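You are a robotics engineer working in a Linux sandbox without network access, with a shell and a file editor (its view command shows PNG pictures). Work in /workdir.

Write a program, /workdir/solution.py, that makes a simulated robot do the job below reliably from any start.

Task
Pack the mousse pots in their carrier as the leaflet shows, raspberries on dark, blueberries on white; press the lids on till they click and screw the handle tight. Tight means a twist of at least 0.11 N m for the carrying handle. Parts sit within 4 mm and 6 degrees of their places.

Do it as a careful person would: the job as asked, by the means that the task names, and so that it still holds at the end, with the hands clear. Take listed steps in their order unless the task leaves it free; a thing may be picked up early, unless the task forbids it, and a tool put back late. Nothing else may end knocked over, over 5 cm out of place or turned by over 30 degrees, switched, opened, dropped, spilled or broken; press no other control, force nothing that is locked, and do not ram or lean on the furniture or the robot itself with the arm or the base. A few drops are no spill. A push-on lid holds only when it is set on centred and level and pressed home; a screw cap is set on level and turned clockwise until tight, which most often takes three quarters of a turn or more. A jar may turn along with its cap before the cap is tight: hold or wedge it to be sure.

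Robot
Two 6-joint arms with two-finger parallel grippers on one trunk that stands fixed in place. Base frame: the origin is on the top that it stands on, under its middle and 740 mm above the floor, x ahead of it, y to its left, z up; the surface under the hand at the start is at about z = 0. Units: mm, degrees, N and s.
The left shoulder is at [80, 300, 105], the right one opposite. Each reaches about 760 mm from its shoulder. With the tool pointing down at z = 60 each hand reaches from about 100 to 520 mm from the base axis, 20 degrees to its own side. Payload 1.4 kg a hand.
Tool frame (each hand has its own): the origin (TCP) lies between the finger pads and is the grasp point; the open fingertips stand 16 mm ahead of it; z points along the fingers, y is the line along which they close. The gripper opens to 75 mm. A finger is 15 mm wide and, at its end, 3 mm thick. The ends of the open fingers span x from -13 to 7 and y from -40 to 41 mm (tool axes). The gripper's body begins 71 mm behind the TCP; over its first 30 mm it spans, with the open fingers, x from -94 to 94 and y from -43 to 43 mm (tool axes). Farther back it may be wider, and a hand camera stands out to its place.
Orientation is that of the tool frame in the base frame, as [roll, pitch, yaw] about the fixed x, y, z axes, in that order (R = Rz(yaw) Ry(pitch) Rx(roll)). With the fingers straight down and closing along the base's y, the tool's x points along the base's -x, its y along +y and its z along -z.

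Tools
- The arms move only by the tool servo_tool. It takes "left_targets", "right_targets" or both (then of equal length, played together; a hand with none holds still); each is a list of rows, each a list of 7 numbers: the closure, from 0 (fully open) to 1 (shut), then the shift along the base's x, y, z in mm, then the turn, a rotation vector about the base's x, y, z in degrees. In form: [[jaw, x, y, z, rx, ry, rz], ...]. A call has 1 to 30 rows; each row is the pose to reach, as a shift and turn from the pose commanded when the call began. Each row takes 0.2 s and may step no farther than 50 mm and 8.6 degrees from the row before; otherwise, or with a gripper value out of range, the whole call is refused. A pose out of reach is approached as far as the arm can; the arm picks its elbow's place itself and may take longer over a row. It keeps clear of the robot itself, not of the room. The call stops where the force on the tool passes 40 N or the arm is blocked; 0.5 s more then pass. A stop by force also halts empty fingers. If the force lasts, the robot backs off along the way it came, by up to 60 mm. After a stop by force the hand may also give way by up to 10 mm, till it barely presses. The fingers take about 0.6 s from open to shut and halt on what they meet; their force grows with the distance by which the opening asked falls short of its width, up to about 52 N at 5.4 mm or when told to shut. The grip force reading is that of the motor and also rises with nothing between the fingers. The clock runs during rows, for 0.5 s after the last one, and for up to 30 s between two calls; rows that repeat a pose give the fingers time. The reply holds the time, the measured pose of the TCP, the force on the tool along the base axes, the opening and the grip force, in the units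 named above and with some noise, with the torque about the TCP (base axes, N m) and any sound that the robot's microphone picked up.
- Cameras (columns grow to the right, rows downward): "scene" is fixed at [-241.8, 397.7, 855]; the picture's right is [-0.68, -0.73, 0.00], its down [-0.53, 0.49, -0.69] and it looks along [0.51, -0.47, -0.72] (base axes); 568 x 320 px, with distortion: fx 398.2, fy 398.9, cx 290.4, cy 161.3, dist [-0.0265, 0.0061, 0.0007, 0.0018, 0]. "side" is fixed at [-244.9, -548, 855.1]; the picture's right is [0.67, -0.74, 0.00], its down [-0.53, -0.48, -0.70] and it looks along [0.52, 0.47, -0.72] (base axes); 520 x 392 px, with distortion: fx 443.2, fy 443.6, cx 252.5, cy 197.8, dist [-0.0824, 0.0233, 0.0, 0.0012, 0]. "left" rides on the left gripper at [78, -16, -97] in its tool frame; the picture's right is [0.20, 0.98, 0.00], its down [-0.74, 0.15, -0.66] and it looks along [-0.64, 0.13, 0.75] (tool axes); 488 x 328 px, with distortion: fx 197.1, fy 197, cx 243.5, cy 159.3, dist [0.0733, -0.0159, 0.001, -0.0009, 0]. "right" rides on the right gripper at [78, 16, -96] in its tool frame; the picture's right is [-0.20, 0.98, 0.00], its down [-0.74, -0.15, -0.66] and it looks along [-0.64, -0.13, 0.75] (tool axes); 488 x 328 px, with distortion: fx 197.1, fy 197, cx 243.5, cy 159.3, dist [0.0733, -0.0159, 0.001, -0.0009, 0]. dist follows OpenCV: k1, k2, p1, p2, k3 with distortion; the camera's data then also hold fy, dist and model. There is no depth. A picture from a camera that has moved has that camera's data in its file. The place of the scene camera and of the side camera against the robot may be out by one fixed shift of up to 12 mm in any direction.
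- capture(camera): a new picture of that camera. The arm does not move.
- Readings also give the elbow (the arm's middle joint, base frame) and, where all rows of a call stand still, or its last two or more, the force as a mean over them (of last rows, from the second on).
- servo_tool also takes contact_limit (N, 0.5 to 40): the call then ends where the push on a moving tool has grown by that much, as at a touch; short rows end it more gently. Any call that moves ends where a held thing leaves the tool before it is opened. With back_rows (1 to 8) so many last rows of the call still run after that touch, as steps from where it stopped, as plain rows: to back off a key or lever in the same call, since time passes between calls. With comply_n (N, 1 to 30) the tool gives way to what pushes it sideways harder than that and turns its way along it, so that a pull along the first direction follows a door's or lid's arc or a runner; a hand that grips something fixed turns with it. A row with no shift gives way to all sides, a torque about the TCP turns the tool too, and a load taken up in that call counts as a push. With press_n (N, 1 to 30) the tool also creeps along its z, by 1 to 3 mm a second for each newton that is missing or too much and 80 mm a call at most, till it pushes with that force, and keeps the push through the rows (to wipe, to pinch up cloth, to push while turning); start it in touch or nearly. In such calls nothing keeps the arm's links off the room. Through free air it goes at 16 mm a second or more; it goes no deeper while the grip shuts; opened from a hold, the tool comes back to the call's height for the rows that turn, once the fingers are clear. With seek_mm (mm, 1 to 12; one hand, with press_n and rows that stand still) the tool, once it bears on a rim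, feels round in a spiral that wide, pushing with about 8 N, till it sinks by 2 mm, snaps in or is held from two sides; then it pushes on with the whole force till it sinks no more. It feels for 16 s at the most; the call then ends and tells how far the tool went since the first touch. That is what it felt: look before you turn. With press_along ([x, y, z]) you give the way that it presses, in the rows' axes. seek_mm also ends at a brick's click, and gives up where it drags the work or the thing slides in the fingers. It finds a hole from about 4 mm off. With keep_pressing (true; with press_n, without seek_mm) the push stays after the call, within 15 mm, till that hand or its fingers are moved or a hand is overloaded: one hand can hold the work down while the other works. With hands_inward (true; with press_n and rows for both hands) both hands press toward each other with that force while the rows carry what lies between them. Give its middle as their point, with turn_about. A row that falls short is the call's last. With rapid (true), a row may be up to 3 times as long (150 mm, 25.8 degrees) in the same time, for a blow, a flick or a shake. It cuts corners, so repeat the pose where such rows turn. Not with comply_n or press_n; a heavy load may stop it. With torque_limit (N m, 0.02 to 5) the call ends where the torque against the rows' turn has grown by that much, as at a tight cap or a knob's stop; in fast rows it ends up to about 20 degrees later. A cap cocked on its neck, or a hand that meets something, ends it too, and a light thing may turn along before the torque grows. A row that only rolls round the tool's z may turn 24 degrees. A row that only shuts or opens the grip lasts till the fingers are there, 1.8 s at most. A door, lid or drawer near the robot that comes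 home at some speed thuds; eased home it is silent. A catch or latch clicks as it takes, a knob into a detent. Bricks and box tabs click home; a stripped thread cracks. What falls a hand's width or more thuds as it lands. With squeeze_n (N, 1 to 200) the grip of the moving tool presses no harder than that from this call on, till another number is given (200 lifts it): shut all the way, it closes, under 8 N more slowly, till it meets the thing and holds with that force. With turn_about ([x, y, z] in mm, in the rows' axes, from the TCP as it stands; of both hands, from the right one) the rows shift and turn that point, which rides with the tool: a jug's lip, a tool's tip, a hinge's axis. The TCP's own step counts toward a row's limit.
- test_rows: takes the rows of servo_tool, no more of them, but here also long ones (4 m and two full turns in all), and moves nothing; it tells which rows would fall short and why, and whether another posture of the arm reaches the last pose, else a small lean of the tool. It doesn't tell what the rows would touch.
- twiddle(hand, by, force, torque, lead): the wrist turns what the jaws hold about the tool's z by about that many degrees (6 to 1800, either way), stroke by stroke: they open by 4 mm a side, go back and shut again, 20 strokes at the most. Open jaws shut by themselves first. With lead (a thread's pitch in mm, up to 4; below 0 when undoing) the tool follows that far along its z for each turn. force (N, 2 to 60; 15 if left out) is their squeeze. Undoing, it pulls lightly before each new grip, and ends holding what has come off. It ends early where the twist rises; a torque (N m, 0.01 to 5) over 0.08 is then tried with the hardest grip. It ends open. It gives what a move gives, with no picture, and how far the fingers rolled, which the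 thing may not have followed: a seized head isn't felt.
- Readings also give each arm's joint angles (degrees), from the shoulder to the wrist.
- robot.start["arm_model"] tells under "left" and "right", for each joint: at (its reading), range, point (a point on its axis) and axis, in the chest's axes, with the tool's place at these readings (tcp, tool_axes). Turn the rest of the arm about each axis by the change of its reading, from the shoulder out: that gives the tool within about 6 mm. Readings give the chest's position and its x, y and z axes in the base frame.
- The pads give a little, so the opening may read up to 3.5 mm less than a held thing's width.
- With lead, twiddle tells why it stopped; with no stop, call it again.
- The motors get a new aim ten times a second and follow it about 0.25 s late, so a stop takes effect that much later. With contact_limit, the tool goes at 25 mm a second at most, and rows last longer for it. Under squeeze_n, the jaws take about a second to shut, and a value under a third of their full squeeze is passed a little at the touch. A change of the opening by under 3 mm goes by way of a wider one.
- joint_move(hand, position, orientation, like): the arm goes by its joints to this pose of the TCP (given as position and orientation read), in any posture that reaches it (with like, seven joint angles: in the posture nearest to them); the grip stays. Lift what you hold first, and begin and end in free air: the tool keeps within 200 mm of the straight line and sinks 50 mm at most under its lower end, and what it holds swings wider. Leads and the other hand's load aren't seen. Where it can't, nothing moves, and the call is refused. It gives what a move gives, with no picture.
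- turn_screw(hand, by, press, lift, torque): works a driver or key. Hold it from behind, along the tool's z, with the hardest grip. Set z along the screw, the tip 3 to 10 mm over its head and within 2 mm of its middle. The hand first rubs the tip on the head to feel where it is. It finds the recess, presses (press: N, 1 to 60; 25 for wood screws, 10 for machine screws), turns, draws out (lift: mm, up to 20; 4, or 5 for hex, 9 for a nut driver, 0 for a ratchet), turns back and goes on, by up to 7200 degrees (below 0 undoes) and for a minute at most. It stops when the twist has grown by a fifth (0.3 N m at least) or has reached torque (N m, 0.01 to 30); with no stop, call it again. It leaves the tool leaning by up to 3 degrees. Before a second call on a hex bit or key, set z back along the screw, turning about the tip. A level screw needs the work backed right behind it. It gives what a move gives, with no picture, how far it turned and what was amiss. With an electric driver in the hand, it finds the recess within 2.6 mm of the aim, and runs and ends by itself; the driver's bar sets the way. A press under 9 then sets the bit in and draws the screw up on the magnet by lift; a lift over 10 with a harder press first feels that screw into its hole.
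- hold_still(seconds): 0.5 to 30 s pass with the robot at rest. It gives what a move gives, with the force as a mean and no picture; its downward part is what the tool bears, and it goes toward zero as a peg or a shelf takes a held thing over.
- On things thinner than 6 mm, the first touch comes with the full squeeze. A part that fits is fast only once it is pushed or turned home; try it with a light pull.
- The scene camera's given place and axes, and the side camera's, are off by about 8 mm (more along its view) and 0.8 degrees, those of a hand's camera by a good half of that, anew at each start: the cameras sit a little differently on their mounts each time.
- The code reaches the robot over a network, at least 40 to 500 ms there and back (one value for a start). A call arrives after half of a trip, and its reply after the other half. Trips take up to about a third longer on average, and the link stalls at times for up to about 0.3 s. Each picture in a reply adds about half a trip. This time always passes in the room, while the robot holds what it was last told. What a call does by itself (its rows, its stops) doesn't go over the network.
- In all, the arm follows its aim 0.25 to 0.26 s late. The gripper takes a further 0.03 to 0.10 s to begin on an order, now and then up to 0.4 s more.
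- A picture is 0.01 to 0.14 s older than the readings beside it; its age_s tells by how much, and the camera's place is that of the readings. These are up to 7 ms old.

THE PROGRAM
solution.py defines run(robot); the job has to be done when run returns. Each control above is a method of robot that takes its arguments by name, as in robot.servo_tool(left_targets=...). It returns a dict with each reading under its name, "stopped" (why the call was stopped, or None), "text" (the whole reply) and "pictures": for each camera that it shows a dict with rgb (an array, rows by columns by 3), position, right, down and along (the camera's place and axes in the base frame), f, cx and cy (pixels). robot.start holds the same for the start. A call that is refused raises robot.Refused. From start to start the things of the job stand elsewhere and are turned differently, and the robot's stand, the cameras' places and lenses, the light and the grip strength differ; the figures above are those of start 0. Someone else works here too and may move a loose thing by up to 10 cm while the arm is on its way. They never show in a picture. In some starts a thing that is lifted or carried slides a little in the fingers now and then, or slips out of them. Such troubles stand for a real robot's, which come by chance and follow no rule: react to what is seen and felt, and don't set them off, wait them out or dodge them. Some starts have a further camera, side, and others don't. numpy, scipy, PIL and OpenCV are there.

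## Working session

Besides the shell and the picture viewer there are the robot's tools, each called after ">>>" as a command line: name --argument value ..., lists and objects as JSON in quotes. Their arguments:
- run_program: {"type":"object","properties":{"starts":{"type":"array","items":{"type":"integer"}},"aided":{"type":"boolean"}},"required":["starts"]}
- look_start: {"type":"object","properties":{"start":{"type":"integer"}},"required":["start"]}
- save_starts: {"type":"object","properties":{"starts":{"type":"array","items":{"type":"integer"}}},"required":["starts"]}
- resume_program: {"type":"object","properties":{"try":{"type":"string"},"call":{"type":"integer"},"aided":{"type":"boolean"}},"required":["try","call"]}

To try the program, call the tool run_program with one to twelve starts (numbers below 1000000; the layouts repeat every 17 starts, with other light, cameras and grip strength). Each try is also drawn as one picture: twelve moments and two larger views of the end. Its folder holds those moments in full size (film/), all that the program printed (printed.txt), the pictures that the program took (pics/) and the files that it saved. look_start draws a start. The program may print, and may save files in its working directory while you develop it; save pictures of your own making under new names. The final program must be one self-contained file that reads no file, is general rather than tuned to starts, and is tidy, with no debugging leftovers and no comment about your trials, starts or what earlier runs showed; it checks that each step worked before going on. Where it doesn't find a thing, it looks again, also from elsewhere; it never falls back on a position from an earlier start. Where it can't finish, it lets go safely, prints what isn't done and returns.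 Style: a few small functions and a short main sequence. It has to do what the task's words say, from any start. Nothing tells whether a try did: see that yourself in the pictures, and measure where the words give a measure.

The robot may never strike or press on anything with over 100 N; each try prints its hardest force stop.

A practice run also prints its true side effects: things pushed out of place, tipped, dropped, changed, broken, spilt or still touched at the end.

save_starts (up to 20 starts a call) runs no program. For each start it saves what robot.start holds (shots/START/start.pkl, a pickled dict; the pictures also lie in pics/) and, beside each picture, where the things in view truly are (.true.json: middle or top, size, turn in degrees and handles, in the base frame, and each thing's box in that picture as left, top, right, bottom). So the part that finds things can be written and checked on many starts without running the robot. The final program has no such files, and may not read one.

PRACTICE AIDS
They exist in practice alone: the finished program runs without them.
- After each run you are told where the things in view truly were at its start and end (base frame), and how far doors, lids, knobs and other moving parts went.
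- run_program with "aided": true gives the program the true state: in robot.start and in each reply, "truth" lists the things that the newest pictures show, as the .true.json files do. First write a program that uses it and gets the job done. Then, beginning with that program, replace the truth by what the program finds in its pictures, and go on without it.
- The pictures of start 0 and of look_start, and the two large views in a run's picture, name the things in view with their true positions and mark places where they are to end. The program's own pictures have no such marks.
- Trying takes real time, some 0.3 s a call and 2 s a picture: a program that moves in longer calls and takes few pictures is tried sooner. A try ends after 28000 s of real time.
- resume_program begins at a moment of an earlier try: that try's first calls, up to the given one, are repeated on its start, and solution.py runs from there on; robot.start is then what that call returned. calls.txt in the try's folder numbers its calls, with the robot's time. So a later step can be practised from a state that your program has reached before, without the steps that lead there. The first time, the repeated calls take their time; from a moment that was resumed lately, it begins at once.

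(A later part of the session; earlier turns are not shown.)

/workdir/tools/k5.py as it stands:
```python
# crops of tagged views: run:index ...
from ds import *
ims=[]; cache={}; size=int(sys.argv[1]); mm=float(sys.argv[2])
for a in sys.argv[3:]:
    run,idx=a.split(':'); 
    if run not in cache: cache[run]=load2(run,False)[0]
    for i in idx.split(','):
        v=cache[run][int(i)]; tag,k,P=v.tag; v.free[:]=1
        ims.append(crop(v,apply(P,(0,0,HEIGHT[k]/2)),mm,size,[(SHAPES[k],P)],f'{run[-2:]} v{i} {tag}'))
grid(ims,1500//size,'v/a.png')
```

>>> run_program --starts '[2,6,8,9,11,14]' --aided true

```text
start 2: the program ran to its end; ended at 1752 s after 1236 calls; force stops 0; side effects: none; picture: runs/017_start2/film.png
truly, at the start (base frame, mm): pot carrier middle [235.0, -225.0, 33.0], turned 171.0 degrees; dark mousse pot middle [317.0, 129.0, 44.0], turned 83.0 degrees; raspberry middle [215.0, 31.0, 25.0], turned -115.0 degrees; white mousse pot middle [436.0, 299.0, 44.0], turned -44.0 degrees; blueberry middle [317.0, 258.0, 24.0], turned 3.0 degrees; white mousse pot middle [169.0, 257.0, 35.0], turned 38.0 degrees; blueberry middle [279.0, 345.0, 9.0], turned 45.0 degrees; dark mousse pot middle [141.0, 164.0, 26.0], turned 104.0 degrees; raspberry middle [494.0, -26.0, 25.0], turned 139.0 degrees; dome lid middle [203.0, -73.0, 31.0], turned 107.0 degrees; dome lid middle [346.0, -428.0, 31.0], turned 173.0 degrees; dome lid middle [487.0, -105.0, 31.0], turned 145.0 degrees; dome lid middle [239.0, -396.0, 31.0], turned -159.0 degrees; carrying handle middle [453.0, -223.0, 72.0], turned -17.0 degrees; maple board middle [358.0, -70.0, 8.0], turned -90.0 degrees; mousse pot leaflet middle [642.0, -60.0, 133.0], turned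 -90.0 degrees
truly, at the end (base frame, mm): pot carrier middle [236.0, -225.0, 33.0], turned 171.0 degrees; dark mousse pot middle [195.0, -169.0, 52.0], turned 47.0 degrees; raspberry middle [276.0, -282.0, 83.0], turned 177.0 degrees; white mousse pot middle [291.0, -185.0, 52.0], turned -123.0 degrees; blueberry middle [317.0, 258.0, 24.0], turned 3.0 degrees; white mousse pot middle [180.0, -265.0, 52.0], turned 171.0 degrees; blueberry middle [279.0, 345.0, 9.0], turned 45.0 degrees; dark mousse pot middle [276.0, -280.0, 52.0], turned -103.0 degrees; raspberry middle [197.0, -167.0, 83.0], turned 152.0 degrees; dome lid middle [203.0, -73.0, 31.0], turned 107.0 degrees; dome lid middle [346.0, -428.0, 31.0], turned 173.0 degrees; dome lid middle [487.0, -105.0, 31.0], turned 145.0 degrees; dome lid middle [239.0, -396.0, 31.0], turned -159.0 degrees; carrying handle middle [453.0, -223.0, 72.0], turned -17.0 degrees
een [ 196.7 -161.9   83.1] T0.0 s0.54 | err [-0.3  5.1  0.1] T0
  v144 seen [ 197.2 -162.9   82.8] T0.0 s0.40 | err [ 0.2  4.1 -0.2] T0
  v145 seen [ 197.3 -163.1   82.8] T0.0 s0.40 | err [ 0.3  3.9 -0.2] T0
  v146 seen [ 197.5 -163.5   83.1] T0.0 s0.44 | err [0.5 3.5 0.1] T0
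 plan right cost 5.5 lean 25 inset 0 goal [ 276. -279.   73.] tip 0 n 12 [ 52. -32. 135.  55. -12.  34.] [  5. -29. 134.  48.  -0.   5.]
  v147 gone [ 197.5 -163.5   83.1] T0.0 s0.19 | err [0.5 3.5 0.1] T0
Trying again: the raspberry is no longer where it was.
  v150 seen [ 193.6 -198.3   49. ] T0.0 s0.48 | err [ -3.4 -31.3 -34. ] T0
  v151 seen [ 193.9 -198.7   49. ] T0.0 s0.32 | err [ -3.1 -31.7 -34. ] T0
Trying again: what looked like a raspberry is none.
  v153 seen [ 270.5 -287.6   82.9] T0.0 s0.53 | err [-5.5 -5.6 -0.1] T0
  v154 seen [ 273.4 -287.7   83.1] T0.0 s0.41 | err [-2.6 -5.7  0.1] T0
  v155 seen [ 273.9 -287.3   82.9] T0.0 s0.33 | err [-2.1 -5.3 -0.1] T0
Trying again: what looked like a raspberry is none.
  v159 seen [ 281.7 -279.4   83. ] T0.0 s0.43 | err [5.7 2.6 0. ] T0
  v160 seen [ 281.  -278.6   83. ] T0.0 s0.24 | err [5.  3.4 0. ] T0
Trying again: what looked like a raspberry is none.
  v163 seen [ 194.3 -131.3   49. ] T0.0 s0.36 | err [ -2.7  35.7 -34. ] T0
  v164 seen [ 203.7 -130.9   25. ] T0.0 s0.14 | err [  6.7  36.1 -58. ] T0
Trying again: what looked like a raspberry is none.
  v167 seen [ 196.4 -162.9   83. ] T0.0 s0.66 | err [-0.6  4.1  0. ] T0
  v168 seen [ 196.4 -162.1   83.1] T0.0 s0.54 | err [-0.6  4.9  0.1] T0
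  v169 seen [ 196.8 -162.7   82.8] T0.0 s0.45 | err [-0.2  4.3 -0.2] T0
  v170 seen [ 196.6 -162.9   82.9] T0.0 s0.43 | err [-0.4  4.1 -0.1] T0
  v171 seen [ 196.9 -163.4   83.1] T0.0 s0.43 | err [-0.1  3.6  0.1] T0
 plan right cost 5.5 lean 25 inset 0 goal [ 276. -279.   73.] tip 0 n 12 [ 53. -31. 134.  56. -15.  43.] [  5. -29. 134.  48.  -0.   5.]
  v172 gone [ 196.9 -163.4   83.1] T0.0 s0.12 | err [-0.1  3.6  0.1] T0
Trying again: the raspberry is no longer where it was.
  v174 seen [ 268.2 -272.1   83. ] T0.0 s0.50 | err [-7.8  9.9 -0. ] T0
  v175 seen [ 269.2 -272.4   83.2] T0.0 s0.39 | err [-6.8  9.6  0.2] T0
  v176 seen [ 267.4 -275.7   82.7] T0.0 s0.37 | err [-8.6  6.3 -0.3] T0
  v177 seen [ 266.7 -278.3   83.2] T0.0 s0.28 | err [-9.3  3.7  0.2] T0
Trying again: what looked like a raspberry is none.
Stopped: a raspberry could not be packed. Not done: raspberry, blueberry, blueberry, lid, lid, lid, lid, handle, tightening the handle.

start 6: the program ran to its end; ended at 1095 s after 624 calls; force stops 0; side effects: none; picture: runs/017_start6/film.png
truly, at the start (base frame, mm): pot carrier middle [333.0, 40.0, 33.0], turned -90.0 degrees; dark mousse pot middle [311.0, 439.0, 35.0], turned -8.0 degrees; raspberry middle [452.0, 246.0, 25.0], turned -174.0 degrees; white mousse pot middle [304.0, 335.0, 44.0], turned 89.0 degrees; blueberry middle [178.0, 150.0, 10.0], turned 67.0 degrees; white mousse pot middle [206.0, 252.0, 44.0], turned -91.0 degrees; blueberry middle [297.0, 263.0, 24.0], turned -16.0 degrees; dark mousse pot middle [167.0, 37.0, 29.0], turned 3.0 degrees; raspberry middle [470.0, 180.0, 25.0], turned 90.0 degrees; dome lid middle [494.0, -221.0, 31.0], turned -159.0 degrees; dome lid middle [175.0, -203.0, 25.0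], turned 79.0 degrees; dome lid middle [281.0, -309.0, 31.0], turned 149.0 degrees; dome lid middle [395.0, -281.0, 31.0], turned 162.0 degrees; carrying handle middle [505.0, -15.0, 72.0], turned 156.0 degrees; maple board middle [353.0, 40.0, 8.0], turned -90.0 degrees; mousse pot leaflet middle [652.0, 35.0, 133.0], turned -90.0 degrees
truly, at the end (base frame, mm): pot carrier middle [335.0, 32.0, 33.0], turned -91.0 degrees; dark mousse pot middle [284.0, -16.0, 52.0], turned -113.0 degrees; raspberry middle [452.0, 246.0, 25.0], turned -174.0 degrees; white mousse pot middle [287.0, 81.0, 52.0], turned 37.0 degrees; blueberry middle [178.0, 150.0, 10.0], turned 67.0 degrees; white mousse pot middle [382.0, -19.0, 52.0], turned -145.0 degrees; blueberry middle [297.0, 263.0, 24.0], turned -16.0 degrees; dark mousse pot middle [386.0, 79.0, 59.0], turned 38.0 degrees; raspberry middle [387.0, 102.0, 82.0], turned 69.0 degrees; dome lid middle [494.0, -221.0, 31.0], turned -159.0 degrees; dome lid middle [175.0, -203.0, 25.0], turned 79.0 degrees; dome lid middle [281.0, -309.0, 31.0], turned 149.0 degrees; dome lid middle [395.0, -281.0, 31.0], turned 162.0 degrees; carrying handle middle [505.0, -15.0, 72.0], turned 156.0 degrees
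3 0.7] T28
  v97 seen [387.5 102.5  82.9] T0.0 s0.42 | err [0.5 0.5 0.9] T28
  v98 seen [387.7 102.7  82.8] T0.0 s0.43 | err [0.7 0.7 0.8] T28
 plan left cost 3.3 lean 20 inset 0 goal [384.  84.  73.] tip 0 n 11 [-30.  18.  91.  54.  -2.   2.] [-32.  20.  89.  55.   1.  -4.]
  v99 hover [387.5 100.7  82.8] T0.0 s0.41 | err [ 0.5 -1.3  0.8] T28
  #501 t884 entry [-0.2  0.5  0.3  0.1 -0.1  0.2] F [-0.7, 0.9, -0.4] w 42.2 snaps 0
  #508 t894 round [ 0.3 -0.6  5.1 -0.4 -0.6 -0. ] F [-1.3, 2.6, 12.0] w 41.8 snaps 0
  #508 t894 grip [ 0.3 -0.6  5.1 -0.4 -0.6 -0. ] F [-1.3, 2.6, 12.0] w 41.8 snaps 0
Trying again: the fingers missed the raspberry.
  v102 seen [388.  101.8  83. ] T0.0 s0.58 | err [ 1.  -0.2  1. ] T27
  v103 seen [387.9 101.8  83. ] T0.0 s0.39 | err [ 0.9 -0.2  1. ] T27
  v104 seen [388.3 102.2  82.7] T0.0 s0.34 | err [1.3 0.2 0.7] T27
Trying again: what looked like a raspberry is none.
  v107 seen [388.  101.9  83. ] T0.0 s0.66 | err [ 1.  -0.1  1. ] T27
  v108 seen [387.6 101.7  83. ] T0.0 s0.39 | err [ 0.6 -0.3  1. ] T27
  v109 seen [387.8 102.1  82.8] T0.0 s0.37 | err [0.8 0.1 0.8] T27
  v110 seen [387.2 102.4  83.2] T0.0 s0.41 | err [0.2 0.4 1.2] T27
  v111 seen [387.7 102.4  83.1] T0.0 s0.43 | err [0.7 0.4 1.1] T27
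 plan left cost 3.4 lean 15 inset 0 goal [384.  84.  73.] tip 0 n 12 [-30.  23.  84.  62.   1.  -5.] [-32.  24.  82.  62.   1.  -4.]
  v112 hover [387.4 101.7  83. ] T0.0 s0.31 | err [ 0.4 -0.3  1. ] T27
  #573 t1002 entry [-0.1  0.4  0.2 -0.1 -0.2 -0. ] F [-1.1, 0.5, -0.6] w 42.2 snaps 0
  #580 t1012 round [-0.8 -0.9  5.  -0.5 -0.2 -0.1] F [-1.6, 1.6, 10.2] w 41.8 snaps 0
  #580 t1012 grip [-0.8 -0.9  5.  -0.5 -0.2 -0.1] F [-1.6, 1.6, 10.2] w 41.8 snaps 0
Trying again: the fingers missed the raspberry.
  v115 seen [388.2 101.6  83. ] T0.0 s0.69 | err [ 1.2 -0.4  1. ] T27
  v116 seen [388.1 101.5  83. ] T0.0 s0.41 | err [ 1.1 -0.5  1. ] T27
  v117 seen [388.3 102.1  82.7] T0.0 s0.37 | err [1.3 0.1 0.7] T27
  v118 seen [387.9 102.4  83. ] T0.0 s0.44 | err [0.9 0.4 1. ] T27
  v119 seen [388.1 102.7  83. ] T0.0 s0.43 | err [1.1 0.7 1. ] T27
 plan left cost 3.5 lean 20 inset 0 goal [384.  84.  73.] tip 0 n 10 [-29.  18.  91.  55.  -5.  13.] [-32.  20.  89.  55.   1.  -4.]
  v120 gone [388.1 102.7  83. ] T0.0 s0.25 | err [1.1 0.7 1. ] T27
Trying again: the raspberry is no longer where it was.
Stopped: a raspberry could not be packed. Not done: raspberry, raspberry, blueberry, blueberry, lid, lid, lid, lid, handle, tightening the handle.

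start 8: the program ran to its end; ended at 1176 s after 792 calls; force stops 0; side effects: none; picture: runs/017_start8/film.png
truly, at the start (base frame, mm): pot carrier middle [330.0, -92.0, 33.0], turned -87.0 degrees; dark mousse pot middle [392.0, 200.0, 44.0], turned 44.0 degrees; raspberry middle [341.0, 104.0, 25.0], turned -50.0 degrees; white mousse pot middle [559.0, 209.0, 26.0], turned 92.0 degrees; blueberry middle [203.0, 8.0, 24.0], turned 172.0 degrees; white mousse pot middle [219.0, 241.0, 44.0], turned -109.0 degrees; blueberry middle [353.0, 297.0, 10.0], turned 6.0 degrees; dark mousse pot middle [164.0, -87.0, 29.0], turned -138.0 degrees; raspberry middle [332.0, -242.0, 25.0], turned -51.0 degrees; dome lid middle [480.0, -245.0, 31.0], turned 7.0 degrees; dome lid middle [251.0, -335.0, 31.0], turned -55.0 degrees; dome lid middle [266.0, -234.0, 31.0], turned -22.0 degrees; dome lid middle [180.0, -225.0, 25.0], turned -7.0 degrees; carrying handle middle [510.0, -371.0, 72.0], turned 152.0 degrees; maple board middle [350.0, -91.0, 8.0], turned -87.0 degrees; mousse pot leaflet middle [652.0, -130.0, 133.0], turned -90.0 degrees
truly, at the end (base frame, mm): pot carrier middle [330.0, -92.0, 33.0], turned -87.0 degrees; dark mousse pot middle [383.0, -32.0, 57.0], turned -29.0 degrees; raspberry middle [495.0, -100.0, 26.0], turned 135.0 degrees; white mousse pot middle [279.0, -44.0, 52.0], turned -152.0 degrees; blueberry middle [203.0, 8.0, 24.0], turned 172.0 degrees; white mousse pot middle [381.0, -139.0, 52.0], turned -178.0 degrees; blueberry middle [353.0, 297.0, 10.0], turned 6.0 degrees; dark mousse pot middle [284.0, -143.0, 52.0], turned -174.0 degrees; raspberry middle [332.0, -242.0, 25.0], turned -51.0 degrees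; dome lid middle [480.0, -245.0, 31.0], turned 7.0 degrees; dome lid middle [251.0, -335.0, 31.0], turned -55.0 degrees; dome lid middle [266.0, -234.0, 31.0], turned -22.0 degrees; dome lid middle [179.0, -225.0, 25.0], turned -7.0 degrees; carrying handle middle [510.0, -371.0, 72.0], turned 152.0 degrees
s0.74 | err [-1.  -1.2 -0.3] T90
  #718 t1089 entry [-0.   0.2 -0.5  0.1  0.1 -0.2] F [-0.3, 0.5, -0.3] w 42.2 snaps 0
  #722 t1094 round [ 0.5 -0.   1.2  0.1 -0.1 -0. ] F [-1.0, -0.7, 0.2] w 42.2 snaps 0
  #723 t1097 grip [ 0.4 -0.1 -0.3 -0.   0.1 -0.1] F [-1.6, 0.5, -0.4] w 21.8 snaps 0
  v129 gripped [495.4 -99.3  25.7] T0.0 s0.74 | err [-0.6 -1.3  0.7] T90
    carrier s0.93 [ 9.9 -3.4 -0.2  3.7] | err [ 0.4  0.7 -0.2]
  v131 held 0.83 [ 0.2 -0.1  0.2  0.  -0.  -0. ] [375.1 -40.8 127.9] T0.4 s0.74 | err [ 0.1 -0.8  0.9] T90
    carrier s0.99 [ 0.3 -1.2 -0.  -0.3] | err [ 0.6 -0.5 -0. ]
  #739 t1114 entry [ 0.4  0.3  6.7  0.5 -0.5  0. ] F [-3.6, -2.0, 14.4] w 21.8 snaps 0
  #741 t1116 down [15.  14.1 13.9  3.7 -4.3  0.3] F [-0.9, -0.5, 8.9] w 21.8 snaps 0
  v132 held 0.78 [ 0.2 -0.1  0.2  0.  -0.  -0. ] [358.9 -57.7  83.8] T9.0 s0.74 | err [-0.1 -0.7  0.8] T99
    carrier s0.99 [ 0.4 -0.1 -0.3 -0.1] | err [-0.  -0.6 -0.3]
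  #745 t1120 entry [-15.3  -8.   -2.7  -2.2   3.7   0.1] F [-1.8, -1.0, 1.8] w 21.8 snaps 0
  #747 t1122 down [-8.5  2.   5.4  0.7  1.4  0.5] F [-3.8, -1.4, 3.7] w 21.8 snaps 0
  v133 held 0.72 [ 0.   0.   0.4  0.  -0.   0. ] [391.7 -33.9 126. ] T3.4 s0.74 | err [1.7 0.1 0. ] T90
    carrier s1.00 [ 0.1 -0.6 -0.   0.1] | err [ 0.1 -1.2 -0. ]
  #756 t1131 entry [ 3.4  1.3  6.3  0.7 -1.1 -0.2] F [-1.5, -1.5, 12.2] w 21.8 snaps 0
  #758 t1134 down [ 3.3  1.4 11.5  0.8 -1.3 -0. ] F [0.1, 0.2, 12.1] w 21.8 snaps 0
  v134 held 0.71 [ 0.2 -0.3  0.3  0.  -0.  -0. ] [363.  -52.5  94.3] T6.9 s0.74 | err [ 0.   2.5 -0.7] T96
    carrier s0.98 [-0.9  2.3 -0.3  0.2] | err [-0.8  1.1 -0.3]
  #767 t1142 entry [ 2.4  5.3  3.5  1.1 -0.8  0.1] F [-2.7, -0.7, 7.1] w 21.8 snaps 0
  #769 t1144 down [ 2.1  4.7  8.2  1.5 -1.1  0.2] F [-3.9, -0.8, 4.3] w 21.8 snaps 0
  v135 held 0.76 [ 0.1 -0.3  1.1  0.  -0.   0. ] [386.8 -41.9 119.6] T1.5 s0.74 | err [ 2.8  1.1 -0.4] T92
    carrier s1.00 [ 1.7 -1.7  0.  -0.2] | err [ 0.9 -0.6  0. ]
  #778 t1153 entry [-0.2  0.   0.5  0.2  0.1  0.1] F [-0.6, -1.2, 3.8] w 21.8 snaps 0
  #779 t1154 down [0.  0.1 5.  0.2 0.  0.1] F [-0.1, -2.5, 8.1] w 21.8 snaps 0
Trying again: the raspberry doesn't go into its place.
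Stopped: a raspberry could not be packed. Not done: raspberry, raspberry, blueberry, blueberry, lid, lid, lid, lid, handle, tightening the handle.
  #787 t1165 entry [ 0.3  0.3  0.1 -0.1  0.   0.2] F [-0.2, 0.1, 0.2] w 21.8 snaps 0
  #788 t1166 set [ 0.9 -0.   0.5  0.2  0.  -0.1] F [1.2, -0.2, -0.1] w 21.8 snaps 0

start 9: the program ran to its end; ended at 1546 s after 976 calls; force stops 0; side effects: none; picture: runs/017_start9/film.png
truly, at the start (base frame, mm): pot carrier middle [306.0, 5.0, 33.0], turned -180.0 degrees; dark mousse pot middle [336.0, 189.0, 44.0], turned -40.0 degrees; raspberry middle [177.0, 111.0, 10.0], turned 102.0 degrees; white mousse pot middle [130.0, 192.0, 26.0], turned -87.0 degrees; blueberry middle [265.0, 423.0, 10.0], turned -169.0 degrees; white mousse pot middle [372.0, 393.0, 44.0], turned -17.0 degrees; blueberry middle [166.0, 357.0, 9.0], turned 54.0 degrees; dark mousse pot middle [290.0, 337.0, 44.0], turned 119.0 degrees; raspberry middle [182.0, 305.0, 10.0], turned 121.0 degrees; dome lid middle [471.0, -122.0, 31.0], turned 152.0 degrees; dome lid middle [482.0, 28.0, 31.0], turned 79.0 degrees; dome lid middle [407.0, -319.0, 31.0], turned 83.0 degrees; dome lid middle [238.0, -130.0, 31.0], turned 103.0 degrees; carrying handle middle [479.0, -276.0, 72.0], turned 66.0 degrees; maple board middle [353.0, 40.0, 8.0], turned -90.0 degrees; mousse pot leaflet middle [636.0, 52.0, 133.0], turned -92.0 degrees
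truly, at the end (base frame, mm): pot carrier middle [295.0, 32.0, 33.0], turned -174.0 degrees; dark mousse pot middle [349.0, -8.0, 59.0], turned -52.0 degrees; raspberry middle [177.0, 111.0, 10.0], turned 102.0 degrees; white mousse pot middle [338.0, 87.0, 52.0], turned 161.0 degrees; blueberry middle [265.0, 423.0, 10.0], turned -169.0 degrees; white mousse pot middle [252.0, -23.0, 52.0], turned -87.0 degrees; blueberry middle [166.0, 357.0, 9.0], turned 54.0 degrees; dark mousse pot middle [241.0, 76.0, 52.0], turned 66.0 degrees; raspberry middle [385.0, -107.0, 25.0], turned -133.0 degrees; dome lid middle [471.0, -122.0, 31.0], turned 152.0 degrees; dome lid middle [482.0, 28.0, 31.0], turned 79.0 degrees; dome lid middle [407.0, -319.0, 31.0], turned 83.0 degrees; dome lid middle [238.0, -130.0, 31.0], turned 103.0 degrees; carrying handle middle [479.0, -276.0, 72.0], turned 66.0 degrees
, 0.3, 2.2] w 21.0 snaps 0
  v132 seen [ 386.1 -109.    25.1] T0.0 s0.91 | err [ 0.1 -0.   0.1] T0
  v133 seen [ 386.1 -109.4   25.3] T0.0 s0.86 | err [ 0.1 -0.4  0.3] T0
  v134 seen [ 385.9 -109.3   25.5] T0.0 s0.86 | err [-0.1 -0.3  0.5] T0
  v135 seen [ 386.  -109.4   25.7] T0.0 s0.85 | err [-0.  -0.4  0.7] T0
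  v136 seen [ 386.  -109.5   25.6] T0.0 s0.85 | err [-0.  -0.5  0.6] T0
 plan right cost 4.4 lean 25 inset 0 goal [355. -41.  73.] tip 0 n 13 [ 27.  15. 110.  34.  10. -15.] [39. 14. 98. 46.  3.  2.]
  v137 hover [ 386.1 -109.2   26. ] T0.0 s0.85 | err [ 0.1 -0.2  1. ] T0
  #893 t1411 entry [-0.5 -0.2 -1.   0.2  0.  -0.1] F [-0.7, 0.1, 1.7] w 42.0 snaps 0
  #895 t1414 round [-0.3  0.1 -1.4 -0.3  0.   0. ] F [0.3, 0.0, 0.3] w 42.0 snaps 0
  #896 t1417 grip [-0.5  0.3 -1.4 -0.2  0.   0. ] F [-0.1, 0.1, 0.9] w 20.8 snaps 0
  v138 gripped [ 385.7 -108.9   26. ] T0.0 s0.85 | err [-0.3  0.1  1. ] T0
    carrier s0.28 [4.8 8.8 0.1 4.5] | err [ 15.6 -15.8   0.1]
Trying again: the carrier is not in sight.
  #906 t1429 entry [-0.5  0.1  0.9 -0.1  0.1 -0. ] F [-0.1, -0.9, -0.2] w 20.8 snaps 0
  #907 t1431 set [ 0.5 -0.1  0.3  0.   0.3 -0.1] F [0.1, 0.5, 0.6] w 20.8 snaps 0
  v140 seen [ 385.3 -107.4   25.1] T0.0 s0.90 | err [-0.7 -0.4  0.1] T0
  v141 seen [ 385.7 -107.8   25.3] T0.0 s0.85 | err [-0.3 -0.8  0.3] T0
  v142 seen [ 385.5 -107.6   25.5] T0.0 s0.85 | err [-0.5 -0.6  0.5] T0
  v143 seen [ 385.5 -107.8   25.7] T0.0 s0.84 | err [-0.5 -0.8  0.7] T0
  v144 seen [ 385.4 -107.8   25.7] T0.0 s0.84 | err [-0.6 -0.8  0.7] T0
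 plan right cost 4.5 lean 20 inset 0 goal [355. -41.  73.] tip 0 n 12 [ 26.  24.  96.  55.  21. -65.] [39. 18. 91. 53.  3.  2.]
  v145 hover [ 385.  -107.4   25.9] T0.0 s0.87 | err [-1.  -0.4  0.9] T0
  #953 t1505 entry [-0.6  0.4 -0.3 -0.1 -0.1  0.2] F [-0.5, 0.3, -1.1] w 42.0 snaps 0
  #957 t1511 round [ 0.4 -0.  -1.  -0.1  0.2 -0.2] F [-0.4, 0.2, 0.4] w 42.0 snaps 0
  #958 t1514 grip [-0.2 -0.4 -1.6 -0.1  0.1  0.2] F [1.5, 1.5, 1.0] w 21.0 snaps 0
  v146 gripped [ 384.7 -107.4   25.9] T0.0 s0.87 | err [ 0.7  0.6 -0.1] T0
    carrier s0.30 [1.7 8.1 0.  7.4] | err [ 12.6 -16.5   0. ]
Trying again: the carrier is not in sight.
Stopped: a raspberry could not be packed. Not done: raspberry, raspberry, blueberry, blueberry, lid, lid, lid, lid, handle, tightening the handle.
  #969 t1531 entry [-0.1 -0.4 -0.2 -0.  -0.   0. ] F [0.5, -0.4, 0.9] w 20.8 snaps 0
  #970 t1532 set [ 1.   1.   0.4  0.1 -0.2  0.1] F [0.1, -0.8, 0.7] w 20.8 snaps 0

start 11: the program ran to its end; ended at 1065 s after 601 calls; force stops 0; side effects: none; picture: runs/017_start11/film.png
truly, at the start (base frame, mm): pot carrier middle [214.0, -72.0, 33.0], turned 153.0 degrees; dark mousse pot middle [353.0, 129.0, 44.0], turned 134.0 degrees; raspberry middle [500.0, 140.0, 25.0], turned -105.0 degrees; white mousse pot middle [444.0, 49.0, 44.0], turned 52.0 degrees; blueberry middle [361.0, 29.0, 24.0], turned -77.0 degrees; white mousse pot middle [385.0, 304.0, 44.0], turned -62.0 degrees; blueberry middle [264.0, 335.0, 9.0], turned -111.0 degrees; dark mousse pot middle [392.0, -41.0, 44.0], turned -150.0 degrees; raspberry middle [146.0, 120.0, 10.0], turned -90.0 degrees; dome lid middle [259.0, -405.0, 31.0], turned -37.0 degrees; dome lid middle [473.0, -216.0, 31.0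], turned 42.0 degrees; dome lid middle [379.0, -260.0, 31.0], turned -135.0 degrees; dome lid middle [492.0, -125.0, 31.0], turned 148.0 degrees; carrying handle middle [335.0, -365.0, 31.0], turned -152.0 degrees; maple board middle [353.0, -60.0, 8.0], turned -90.0 degrees; mousse pot leaflet middle [640.0, -60.0, 133.0], turned -90.0 degrees
truly, at the end (base frame, mm): pot carrier middle [214.0, -72.0, 33.0], turned 153.0 degrees; dark mousse pot middle [191.0, -6.0, 52.0], turned 105.0 degrees; raspberry middle [500.0, 140.0, 25.0], turned -105.0 degrees; white mousse pot middle [279.0, -50.0, 52.0], turned 36.0 degrees; blueberry middle [361.0, 29.0, 24.0], turned -77.0 degrees; white mousse pot middle [148.0, -95.0, 52.0], turned -136.0 degrees; blueberry middle [264.0, 335.0, 9.0], turned -111.0 degrees; dark mousse pot middle [235.0, -137.0, 52.0], turned -138.0 degrees; raspberry middle [201.0, -4.0, 84.0], turned -11.0 degrees; dome lid middle [259.0, -405.0, 31.0], turned -37.0 degrees; dome lid middle [473.0, -216.0, 31.0], turned 42.0 degrees; dome lid middle [379.0, -260.0, 31.0], turned -135.0 degrees; dome lid middle [492.0, -125.0, 31.0], turned 148.0 degrees; carrying handle middle [335.0, -365.0, 31.0], turned -152.0 degrees
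t 0 goal [192.  -6.  73.] tip 0 n 22 [-66.   4. 107.  50.   8. -29.] [-67.   4. 107.  48.  -0.  -4.]
  v91 gone [200.8   0.7  83.9] T0.0 s0.29 | err [-0.2  1.7 -0.1] T90
Trying again: the raspberry is no longer where it was.
  v92 seen [202.    1.5  83. ] T0.0 s0.60 | err [ 1.   2.5 -1. ] T90
  v93 seen [201.   -2.7  83.1] T0.0 s0.42 | err [-0.  -1.7 -0.9] T90
  v94 seen [201.9   0.7  83.2] T0.0 s0.49 | err [ 0.9  1.7 -0.8] T90
  v95 seen [201.6   1.3  83.5] T0.0 s0.54 | err [ 0.6  2.3 -0.5] T90
  v96 seen [201.    1.1  83.9] T0.0 s0.57 | err [ 0.   2.1 -0.1] T90
 plan left cost 3.5 lean 20 inset 0 goal [192.  -6.  73.] tip 0 n 18 [-64.   4. 108.  48.  -3.   4.] [-67.   4. 107.  48.  -0.  -4.]
  v97 hover [200.5   0.2  83.9] T0.0 s0.55 | err [-0.5  1.2 -0.1] T90
  #532 t939 entry [-0.2  0.1  0.4 -0.1  0.1  0. ] F [0.5, -0.1, 0.3] w 41.9 snaps 0
  #538 t947 round [-0.8 -0.6  0.9 -0.1 -0.1 -0.3] F [1.0, -0.6, 0.2] w 41.9 snaps 0
  #539 t953 grip [-0.1 -0.6  0.9 -0.2 -0.2 -0.3] F [1.2, -0.9, -0.4] w 23.6 snaps 0
  v98 gripped [200.2   0.1  83.9] T0.0 s0.55 | err [ 0.2  1.1 -0.1] T92
Trying again: the raspberry slipped out of the fingers.
  v99 seen [201.5   2.5  83. ] T0.0 s0.60 | err [ 0.5  3.5 -1. ] T90
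  v100 seen [200.6  -2.2  83.1] T0.0 s0.50 | err [-0.4 -1.2 -0.9] T90
  v101 seen [200.8  -1.3  83.3] T0.0 s0.50 | err [-0.2 -0.3 -0.7] T90
  v102 seen [201.    1.2  83.7] T0.0 s0.54 | err [ 0.   2.2 -0.3] T90
  v103 seen [200.5   1.1  83.9] T0.0 s0.57 | err [-0.5  2.1 -0.1] T90
 plan left cost 3.4 lean 20 inset 0 goal [192.  -6.  73.] tip 0 n 18 [-66.   4. 107.  49.   5. -18.] [-67.   4. 107.  48.  -0.  -4.]
  v104 hover [199.8   0.1  84. ] T0.0 s0.47 | err [-1.2  1.1 -0. ] T90
  #577 t1022 entry [-0.2  0.2  1.1 -0.1 -0.  -0. ] F [0.3, -0.2, 0.3] w 42.3 snaps 0
  #581 t1028 round [ 0.4 -0.1  0.1  0.   0.2  0. ] F [-1.3, 0.4, -0.2] w 42.3 snaps 0
  #582 t1034 grip [ 0.6 -0.   1.2  0.2  0.2  0.2] F [-0.6, 0.9, -0.2] w 24.5 snaps 0
  v105 gripped [200.1   0.3  84. ] T0.0 s0.47 | err [ 0.1  1.3 -0. ] T89
Trying again: the raspberry slipped out of the fingers.
  v106 seen [201.   -1.6  83. ] T0.0 s0.45 | err [-0.   2.4 -1. ] T90
  v107 seen [200.5  -5.3  83.1] T0.0 s0.38 | err [-0.5 -1.3 -0.9] T90
  v108 seen [201.3  -2.7  83.6] T0.0 s0.27 | err [ 0.3  1.3 -0.4] T90
Trying again: what looked like a raspberry is none.
Stopped: a raspberry could not be packed. Not done: raspberry, raspberry, blueberry, blueberry, lid, lid, lid, lid, handle, tightening the handle.

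start 14: the program ran to its end; ended at 812 s after 525 calls; force stops 0; side effects: none; picture: runs/017_start14/film.png
truly, at the start (base frame, mm): pot carrier middle [276.0, -62.0, 33.0], turned 173.0 degrees; dark mousse pot middle [488.0, 118.0, 44.0], turned -174.0 degrees; raspberry middle [323.0, 208.0, 25.0], turned 178.0 degrees; white mousse pot middle [336.0, 272.0, 44.0], turned -97.0 degrees; blueberry middle [521.0, 180.0, 10.0], turned 5.0 degrees; white mousse pot middle [121.0, 97.0, 26.0], turned 92.0 degrees; blueberry middle [274.0, 157.0, 24.0], turned -46.0 degrees; dark mousse pot middle [201.0, 236.0, 44.0], turned -77.0 degrees; raspberry middle [410.0, 194.0, 25.0], turned 30.0 degrees; dome lid middle [460.0, -73.0, 31.0], turned -71.0 degrees; dome lid middle [391.0, -327.0, 31.0], turned -119.0 degrees; dome lid middle [478.0, -166.0, 31.0], turned 75.0 degrees; dome lid middle [263.0, -234.0, 31.0], turned -51.0 degrees; carrying handle middle [186.0, -214.0, 72.0], turned -61.0 degrees; maple board middle [342.0, -77.0, 8.0], turned -92.0 degrees; mousse pot leaflet middle [650.0, -76.0, 133.0], turned -89.0 degrees
truly, at the end (base frame, mm): pot carrier middle [279.0, -61.0, 33.0], turned 174.0 degrees; dark mousse pot middle [324.0, -116.0, 52.0], turned 155.0 degrees; raspberry middle [323.0, 208.0, 25.0], turned 178.0 degrees; white mousse pot middle [333.0, -19.0, 52.0], turned -134.0 degrees; blueberry middle [521.0, 180.0, 10.0], turned 5.0 degrees; white mousse pot middle [225.0, -106.0, 52.0], turned -52.0 degrees; blueberry middle [274.0, 157.0, 24.0], turned -46.0 degrees; dark mousse pot middle [235.0, -8.0, 52.0], turned -144.0 degrees; raspberry middle [234.0, -11.0, 83.0], turned -18.0 degrees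; dome lid middle [460.0, -73.0, 31.0], turned -71.0 degrees; dome lid middle [391.0, -327.0, 31.0], turned -119.0 degrees; dome lid middle [478.0, -166.0, 31.0], turned 75.0 degrees; dome lid middle [263.0, -234.0, 31.0], turned -51.0 degrees; carrying handle middle [186.0, -214.0, 72.0], turned -61.0 degrees
it in its place.
  v71 seen [239.4 -15.4  83. ] T0.0 s0.64 | err [ 5.4 -4.4 -0. ] T0
  v72 seen [240.6 -13.6  83.1] T0.0 s0.56 | err [ 6.6 -2.6  0.1] T0
  v73 seen [240.6 -13.1  82.8] T0.0 s0.41 | err [ 6.6 -2.1 -0.2] T0
  v74 seen [241.3 -11.6  82.4] T0.0 s0.39 | err [ 7.3 -0.6 -0.6] T0
  v75 seen [241.2 -11.   82.4] T0.0 s0.28 | err [ 7.2  0.  -0.6] T0
Trying again: what looked like a raspberry is none.
  v76 seen [226.7  -7.7  83. ] T0.0 s0.41 | err [-7.3  3.3 -0. ] T0
  v77 seen [225.4  -5.7  83.3] T0.0 s0.47 | err [-8.6  5.3  0.3] T0
  v78 seen [224.7  -6.   83.2] T0.0 s0.34 | err [-9.3  5.   0.2] T0
Trying again: what looked like a raspberry is none.
  v79 seen [239.1 -15.4  83. ] T0.0 s0.63 | err [ 5.1 -4.4 -0. ] T0
  v80 seen [241.2 -14.5  82.8] T0.0 s0.61 | err [ 7.2 -3.5 -0.2] T0
  v81 seen [240.2 -15.   82.9] T0.0 s0.35 | err [ 6.2 -4.  -0.1] T0
  v82 seen [241.4 -13.4  82.6] T0.0 s0.30 | err [ 7.4 -2.4 -0.4] T0
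Trying again: what looked like a raspberry is none.
  v84 seen [225.6  -5.5  83. ] T0.0 s0.38 | err [-8.4  5.5  0. ] T0
  v85 seen [225.8  -8.3  83. ] T0.0 s0.39 | err [-8.2  2.7  0. ] T0
  v86 seen [225.7  -8.9  83.1] T0.0 s0.38 | err [-8.3  2.1  0.1] T0
  v87 seen [225.5  -8.6  83.1] T0.0 s0.25 | err [-8.5  2.4  0.1] T0
Trying again: what looked like a raspberry is none.
  v88 seen [225.9  -8.9  83. ] T0.0 s0.47 | err [-8.1  2.1  0. ] T0
  v89 seen [226.4  -7.6  82.9] T0.0 s0.29 | err [-7.6  3.4 -0.1] T0
Trying again: what looked like a raspberry is none.
  v90 seen [226.   -8.1  83. ] T0.0 s0.45 | err [-8.   2.9  0. ] T0
  v91 seen [226.2  -3.   83. ] T0.0 s0.35 | err [-7.8  8.  -0. ] T0
  v92 seen [226.3  -3.8  82.7] T0.0 s0.44 | err [-7.7  7.2 -0.3] T0
  v93 seen [225.6  -4.5  82.7] T0.0 s0.35 | err [-8.4  6.5 -0.3] T0
  v94 seen [225.8  -4.4  82.7] T0.0 s0.30 | err [-8.2  6.6 -0.3] T0
Trying again: what looked like a raspberry is none.
  v96 seen [245.4  19.2  49. ] T0.0 s0.58 | err [ 11.4  30.2 -34. ] T0
  v97 seen [248.7  16.1  49.2] T0.0 s0.28 | err [ 14.7  27.1 -33.8] T0
Trying again: what looked like a raspberry is none.
  v98 seen [260.1  17.5  25. ] T0.0 s0.43 | err [ 26.1  28.5 -58. ] T0
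  v99 seen [260.6  12.1  49. ] T0.0 s0.38 | err [ 26.6  23.1 -34. ] T0
  v100 seen [260.8  18.3  24.9] T0.0 s0.26 | err [ 26.8  29.3 -58.1] T0
Trying again: what looked like a raspberry is none.
Stopped: a raspberry could not be packed. Not done: raspberry, raspberry, blueberry, blueberry, lid, lid, lid, lid, handle, tightening the handle.
```

```bash
cd /workdir
for s in 6 8 9 14; do echo == $s; awk '/STEP \(.rasp/{f=1} f' runs/017_start$s/printed.txt | grep -v " seen \|entry\|round\|carrier s" | head -11 | cut -c1-150; done; for s in 2 6 8 9 11 14; do awk '/STEP \(.rasp/{exit} /Trying|calib/' runs/017_start$s/printed.txt | tr '\n' ' '; echo; done
```

```text
== 6
STEP ('raspberry', (49, -49)) 236
 plan left cost 3.3 lean 20 inset 0 goal [383.  89.  73.] tip 0 n 11 [-16.  30.  87.  46.   1.  -3.] [-32.  19.  91.  55.   1.  -5.]
  v57 hover [469.9 180.9  26.1] T0.0 s0.88 | err [-0.1  0.9  1.1] T0
  #276 t497 grip [-0.3  0.2 -1.1  0.1  0.   0. ] F [0.4, -0.7, -0.3] w 20.5 snaps 0
  v58 gripped [469.9 181.   26.1] T0.0 s0.88 | err [-0.1 -0.   0.1] T1
  v60 held 0.90 [-0.1 -0.2  0.2  0.   0.   0. ] [376.9  93.  128.6] T0.3 s0.88 | err [-1.1 -0.   1.6] T1
  #290 t515 down [ 0.5 -0.1 -0.7 -0.2  0.  -0. ] F [-0.3, 0.2, -0.6] w 20.5 snaps 0
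  v61 seat [374.9  93.7  83.3] T0.0 s0.42 | err [-5.1  0.7  0.3] T0
  v62 seat [374.9  93.7  83.3] T0.0 s0.42 | err [-5.1  0.7  0.3] T0
  v63 seat [374.9  93.7  83.3] T0.0 s0.42 | err [-5.1  0.7  0.3] T0
    off 7.5
== 8
STEP ('raspberry', (49, -49)) 312
 plan left cost 3.3 lean 20 inset 0 goal [378. -41.  73.] tip 0 n 20 [-34.   9. 116.  35.  -2.  -3.] [-47.  34.  68.  58.  -1.  -4.]
  v65 hover [340.6 103.   26. ] T0.0 s0.87 | err [-0.4 -1.   1. ] T0
  #351 t553 grip [-0.1 -0.6 -1.6  0.1  0.2 -0.2] F [-0.6, 0.7, 1.9] w 20.7 snaps 0
  v66 gripped [340.2 102.5  26. ] T0.0 s0.87 | err [ 0.2 -0.5  1. ] T0
  v68 held 0.93 [ 0.1 -0.1 -0.1 -0.   0.   0. ] [377.2 -40.1 125.4] T0.4 s0.87 | err [-0.8 -0.1  1.4] T1
  #364 t567 down [ 0.4 -1.1  0.6 -0.3 -0.4 -0.2] F [0.4, 0.2, 2.2] w 20.7 snaps 0
  v69 seat [375.1 -35.7  82.6] T0.0 s0.29 | err [-0.9  3.3 -0.4] T0
  v70 seat [375.1 -35.7  82.6] T0.0 s0.29 | err [-0.9  3.3 -0.4] T0
  v71 seat [375.1 -35.7  82.6] T0.0 s0.29 | err [-0.9  3.3 -0.4] T0
    off 2.9
== 9
STEP ('raspberry', (49, -49)) 439
 plan left cost 9.2 lean -15 inset 4 goal [356. -48.  73.] tip 0 n 9 [  5.  -1. 135.  63.  -3.  -1.] [ -38.   34.   71.   71.  -17. -107.]
  v79 hover [180.1 303.7  10.3] T0.0 s0.68 | err [-1.9 -1.3  0.3] T0
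  ! #481 left hand out of reach, approached as far as the arm can: row 6 (row 6: the arm would meet the robot's body; short by 4.0 mm and 0.0 degrees)
  ! #482 left hand out of reach, approached as far as the arm can: row 1 (row 1: the arm would meet the robot's body; short by 4.0 mm and 1.0 degrees)
  ! #483 left hand out of reach, approached as far as the arm can: row 1 (row 1: the arm would meet the robot's body; short by 5.0 mm and 1.0 degrees)
  ! #485 left hand out of reach, approached as far as the arm can: row 1 (row 1: the arm would meet the robot's body; short by 11.0 mm and 1.0 degrees
  ! #486 left hand out of reach, approached as far as the arm can: row 1 (row 1: the arm would meet the robot's body; short by 11.0 mm and 1.0 degrees
  ! #487 left hand out of reach, approached as far as the arm can: row 1 (row 1: the arm would meet the robot's body; short by 10.0 mm and 1.0 degrees
  ! #488 left hand out of reach, approached as far as the arm can: row 1 (row 1: the arm would meet the robot's body; short by 10.0 mm and 1.0 degrees
  ! #489 left hand out of reach, approached as far as the arm can: row 1 (row 1: the arm would meet the robot's body; short by 10.0 mm and 1.0 degrees
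== 14
STEP ('raspberry', (49, -49)) 319
 plan left cost 3.2 lean 15 inset 0 goal [236.  -8.  73.] tip 0 n 14 [-17.  21. 100.  47.   2.  -1.] [-59.  15.  94.  59.  -0.   5.]
  v64 hover [409.6 195.4  25.6] T0.0 s0.82 | err [-0.4  1.4  0.6] T0
  #352 t532 grip [ 1.6 -0.5 -0.1 -0.3 -0.1  0. ] F [0.0, -1.0, -0.2] w 20.5 snaps 0
  v65 gripped [409.6 195.4  25.6] T0.0 s0.82 | err [-0.4  1.4  0.6] T0
  v67 held 0.79 [-0.2 -0.   1.  -0.   0.   0. ] [233.7  -6.5 129.9] T0.2 s0.82 | err [-0.3  1.5  1.9] T0
  #366 t548 down [-0.2 -0.8  1.4 -0.2  0.  -0.1] F [-0.5, -0.1, 3.8] w 20.5 snaps 0
  v68 seat [233.6  -8.9  83.1] T0.0 s0.43 | err [-0.4  2.1  0.1] T0
  v69 seat [233.6  -8.9  83.1] T0.0 s0.43 | err [-0.4  2.1  0.1] T0
  v70 seat [233.6  -8.9  83.1] T0.0 s0.43 | err [-0.4  2.1  0.1] T0
    off 3.6
calib [6, 6] [0.58 0.96 0.51 0.54 0.57 0.64] Trying again: the fingers missed the dark pot. Trying again: the fingers missed the dark pot. Trying again: the fingers missed the dark pot. Trying again: the fingers missed the dark pot. Trying again: what looked like a white pot is none. Trying again: what looked like a white pot is none. 
calib [6, 6] [0.94 0.86 0.36 0.6  0.41 0.7 ] 
calib [6, 6] [0.71 0.55 0.36 0.52 0.59 0.64] Trying again: the white pot slipped out of the fingers. 
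calib [6, 6] [0.79 0.62 0.42 0.81 0.56 0.62] Trying again: the dark pot is no longer where it was. Trying again: the fingers missed the white pot. Trying again: the white pot doesn't go into its place. 
calib [6, 6] [0.68 0.8  0.5  0.76 0.56 0.77] 
calib [6, 6] [0.73 0.71 0.59 0.48 0.6  0.78] Trying again: the dark pot is no longer where it was. 
```

```bash
cd /workdir && export OMP_NUM_THREADS=1 OPENBLAS_NUM_THREADS=1 && rm -f v/*.png; python3 tools/k5.py 300 70 017_start6:60,61,62,63,97 017_start8:68,69,70,71 017_start14:68,69,70 017_start11:94,95,96; for s in 6 8; do echo == $s; awk '/STEP \(.rasp/{f=1} f' runs/017_start$s/printed.txt | grep -v " seen \|carrier s\| seat " | sed -n '9,24p' | cut -c1-150; done
```

```text
== 6
  #289 t514 entry [-0.2 -0.3 -0.5  0.   0.2 -0.4] F [-0.1, 0.2, 0.6] w 20.5 snaps 0
  #290 t515 down [ 0.5 -0.1 -0.7 -0.2  0.  -0. ] F [-0.3, 0.2, -0.6] w 20.5 snaps 0
    off 7.5
Trying again: the raspberry doesn't sit in its place.
Trying again: what looked like a raspberry is none.
 plan left cost 4.1 lean 15 inset 0 goal [382.  92.  73.] tip 0 n 14 [-31.  23.  84.  62.  -1.   2.] [-32.  23.  84.  62.   1.  -4.]
  v74 hover [383.  100.   82.8] T0.0 s0.68 | err [ 3.   7.  -0.2] T0
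  #352 t623 entry [-0.4  0.1 -0.7 -0.2  0.4 -0.1] F [1.7, -0.8, 0.6] w 42.2 snaps 0
  #354 t627 round [ 0.   0.5  0.3  0.2 -0.2  0.1] F [0.4, -0.5, 0.6] w 42.2 snaps 0
  #355 t633 grip [ 0.9  0.8  0.1  0.3 -0.4  0.3] F [0.5, -0.8, -1.4] w 23.2 snaps 0
  v75 gripped [383.7 101.1  82.8] T0.0 s0.68 | err [-2.3  2.1 -1.2] T1
  v77 held 0.82 [ 0.6 -1.6  3.5 -0.  -0.   0. ] [373.1  91.1 127.5] T0.8 s0.68 | err [-3.9  0.1  3.5] T2
  #371 t652 entry [-0.6  0.9  9.  -0.1 -0.1 -0.1] F [-5.2, 4.7, 23.3] w 23.2 snaps 0
  ! #372 stopped in row 4 (left hand): touch
  #374 t657 down [ 3.   7.8  3.3  1.2 -0.5  0.6] F [-0.8, 0.5, 3.7] w 21.7 snaps 0
    off 14.1
== 8
  #363 t566 entry [-0.4  0.3 -0.8 -0.2  0.   0. ] F [-0.2, 0.0, -0.2] w 20.7 snaps 0
  #364 t567 down [ 0.4 -1.1  0.6 -0.3 -0.4 -0.2] F [0.4, 0.2, 2.2] w 20.7 snaps 0
    off 2.9
Trying again: the raspberry doesn't sit in its place.
Trying again: what looked like a raspberry is none.
Trying again: what looked like a raspberry is none.
Trying again: what looked like a raspberry is none.
Trying again: what looked like a raspberry is none.
 plan right cost 4.3 lean 20 inset 0 goal [376. -39.  73.] tip 0 n 13 [ 39.  22.  85.  56.   6. -21.] [39. 23. 85. 54. -0. -2.]
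  v91 hover [368.1 -40.9  83.8] T0.0 s0.50 | err [-7.9 -1.9  0.8] T0
  #474 t733 entry [ 0.5  0.1  0.2  0.1 -0.1  0.1] F [0.9, 0.6, 0.3] w 42.2 snaps 0
  #475 t735 round [ 0.1 -0.2  1.1  0.1 -0.2  0.1] F [0.5, -0.1, 0.4] w 42.2 snaps 0
  #476 t741 grip [-1.6  0.3 -0.2  0.2  0.2  0. ] F [0.4, -0.1, -0.5] w 22.9 snaps 0
  v92 gripped [366.7 -40.2  83.8] T0.0 s0.50 | err [-3.3 -5.2 -0.2] T2
  v94 held 0.79 [ 0.6  0.5  2.   0.  -0.   0. ] [376.4 -39.4 129.2] T0.1 s0.50 | err [-4.6 -3.4  5.2] T16
  #492 t758 entry [ 2.4  8.8  2.7  1.8 -0.7  0.4] F [-1.0, 1.7, 5.4] w 20.4 snaps 0
```

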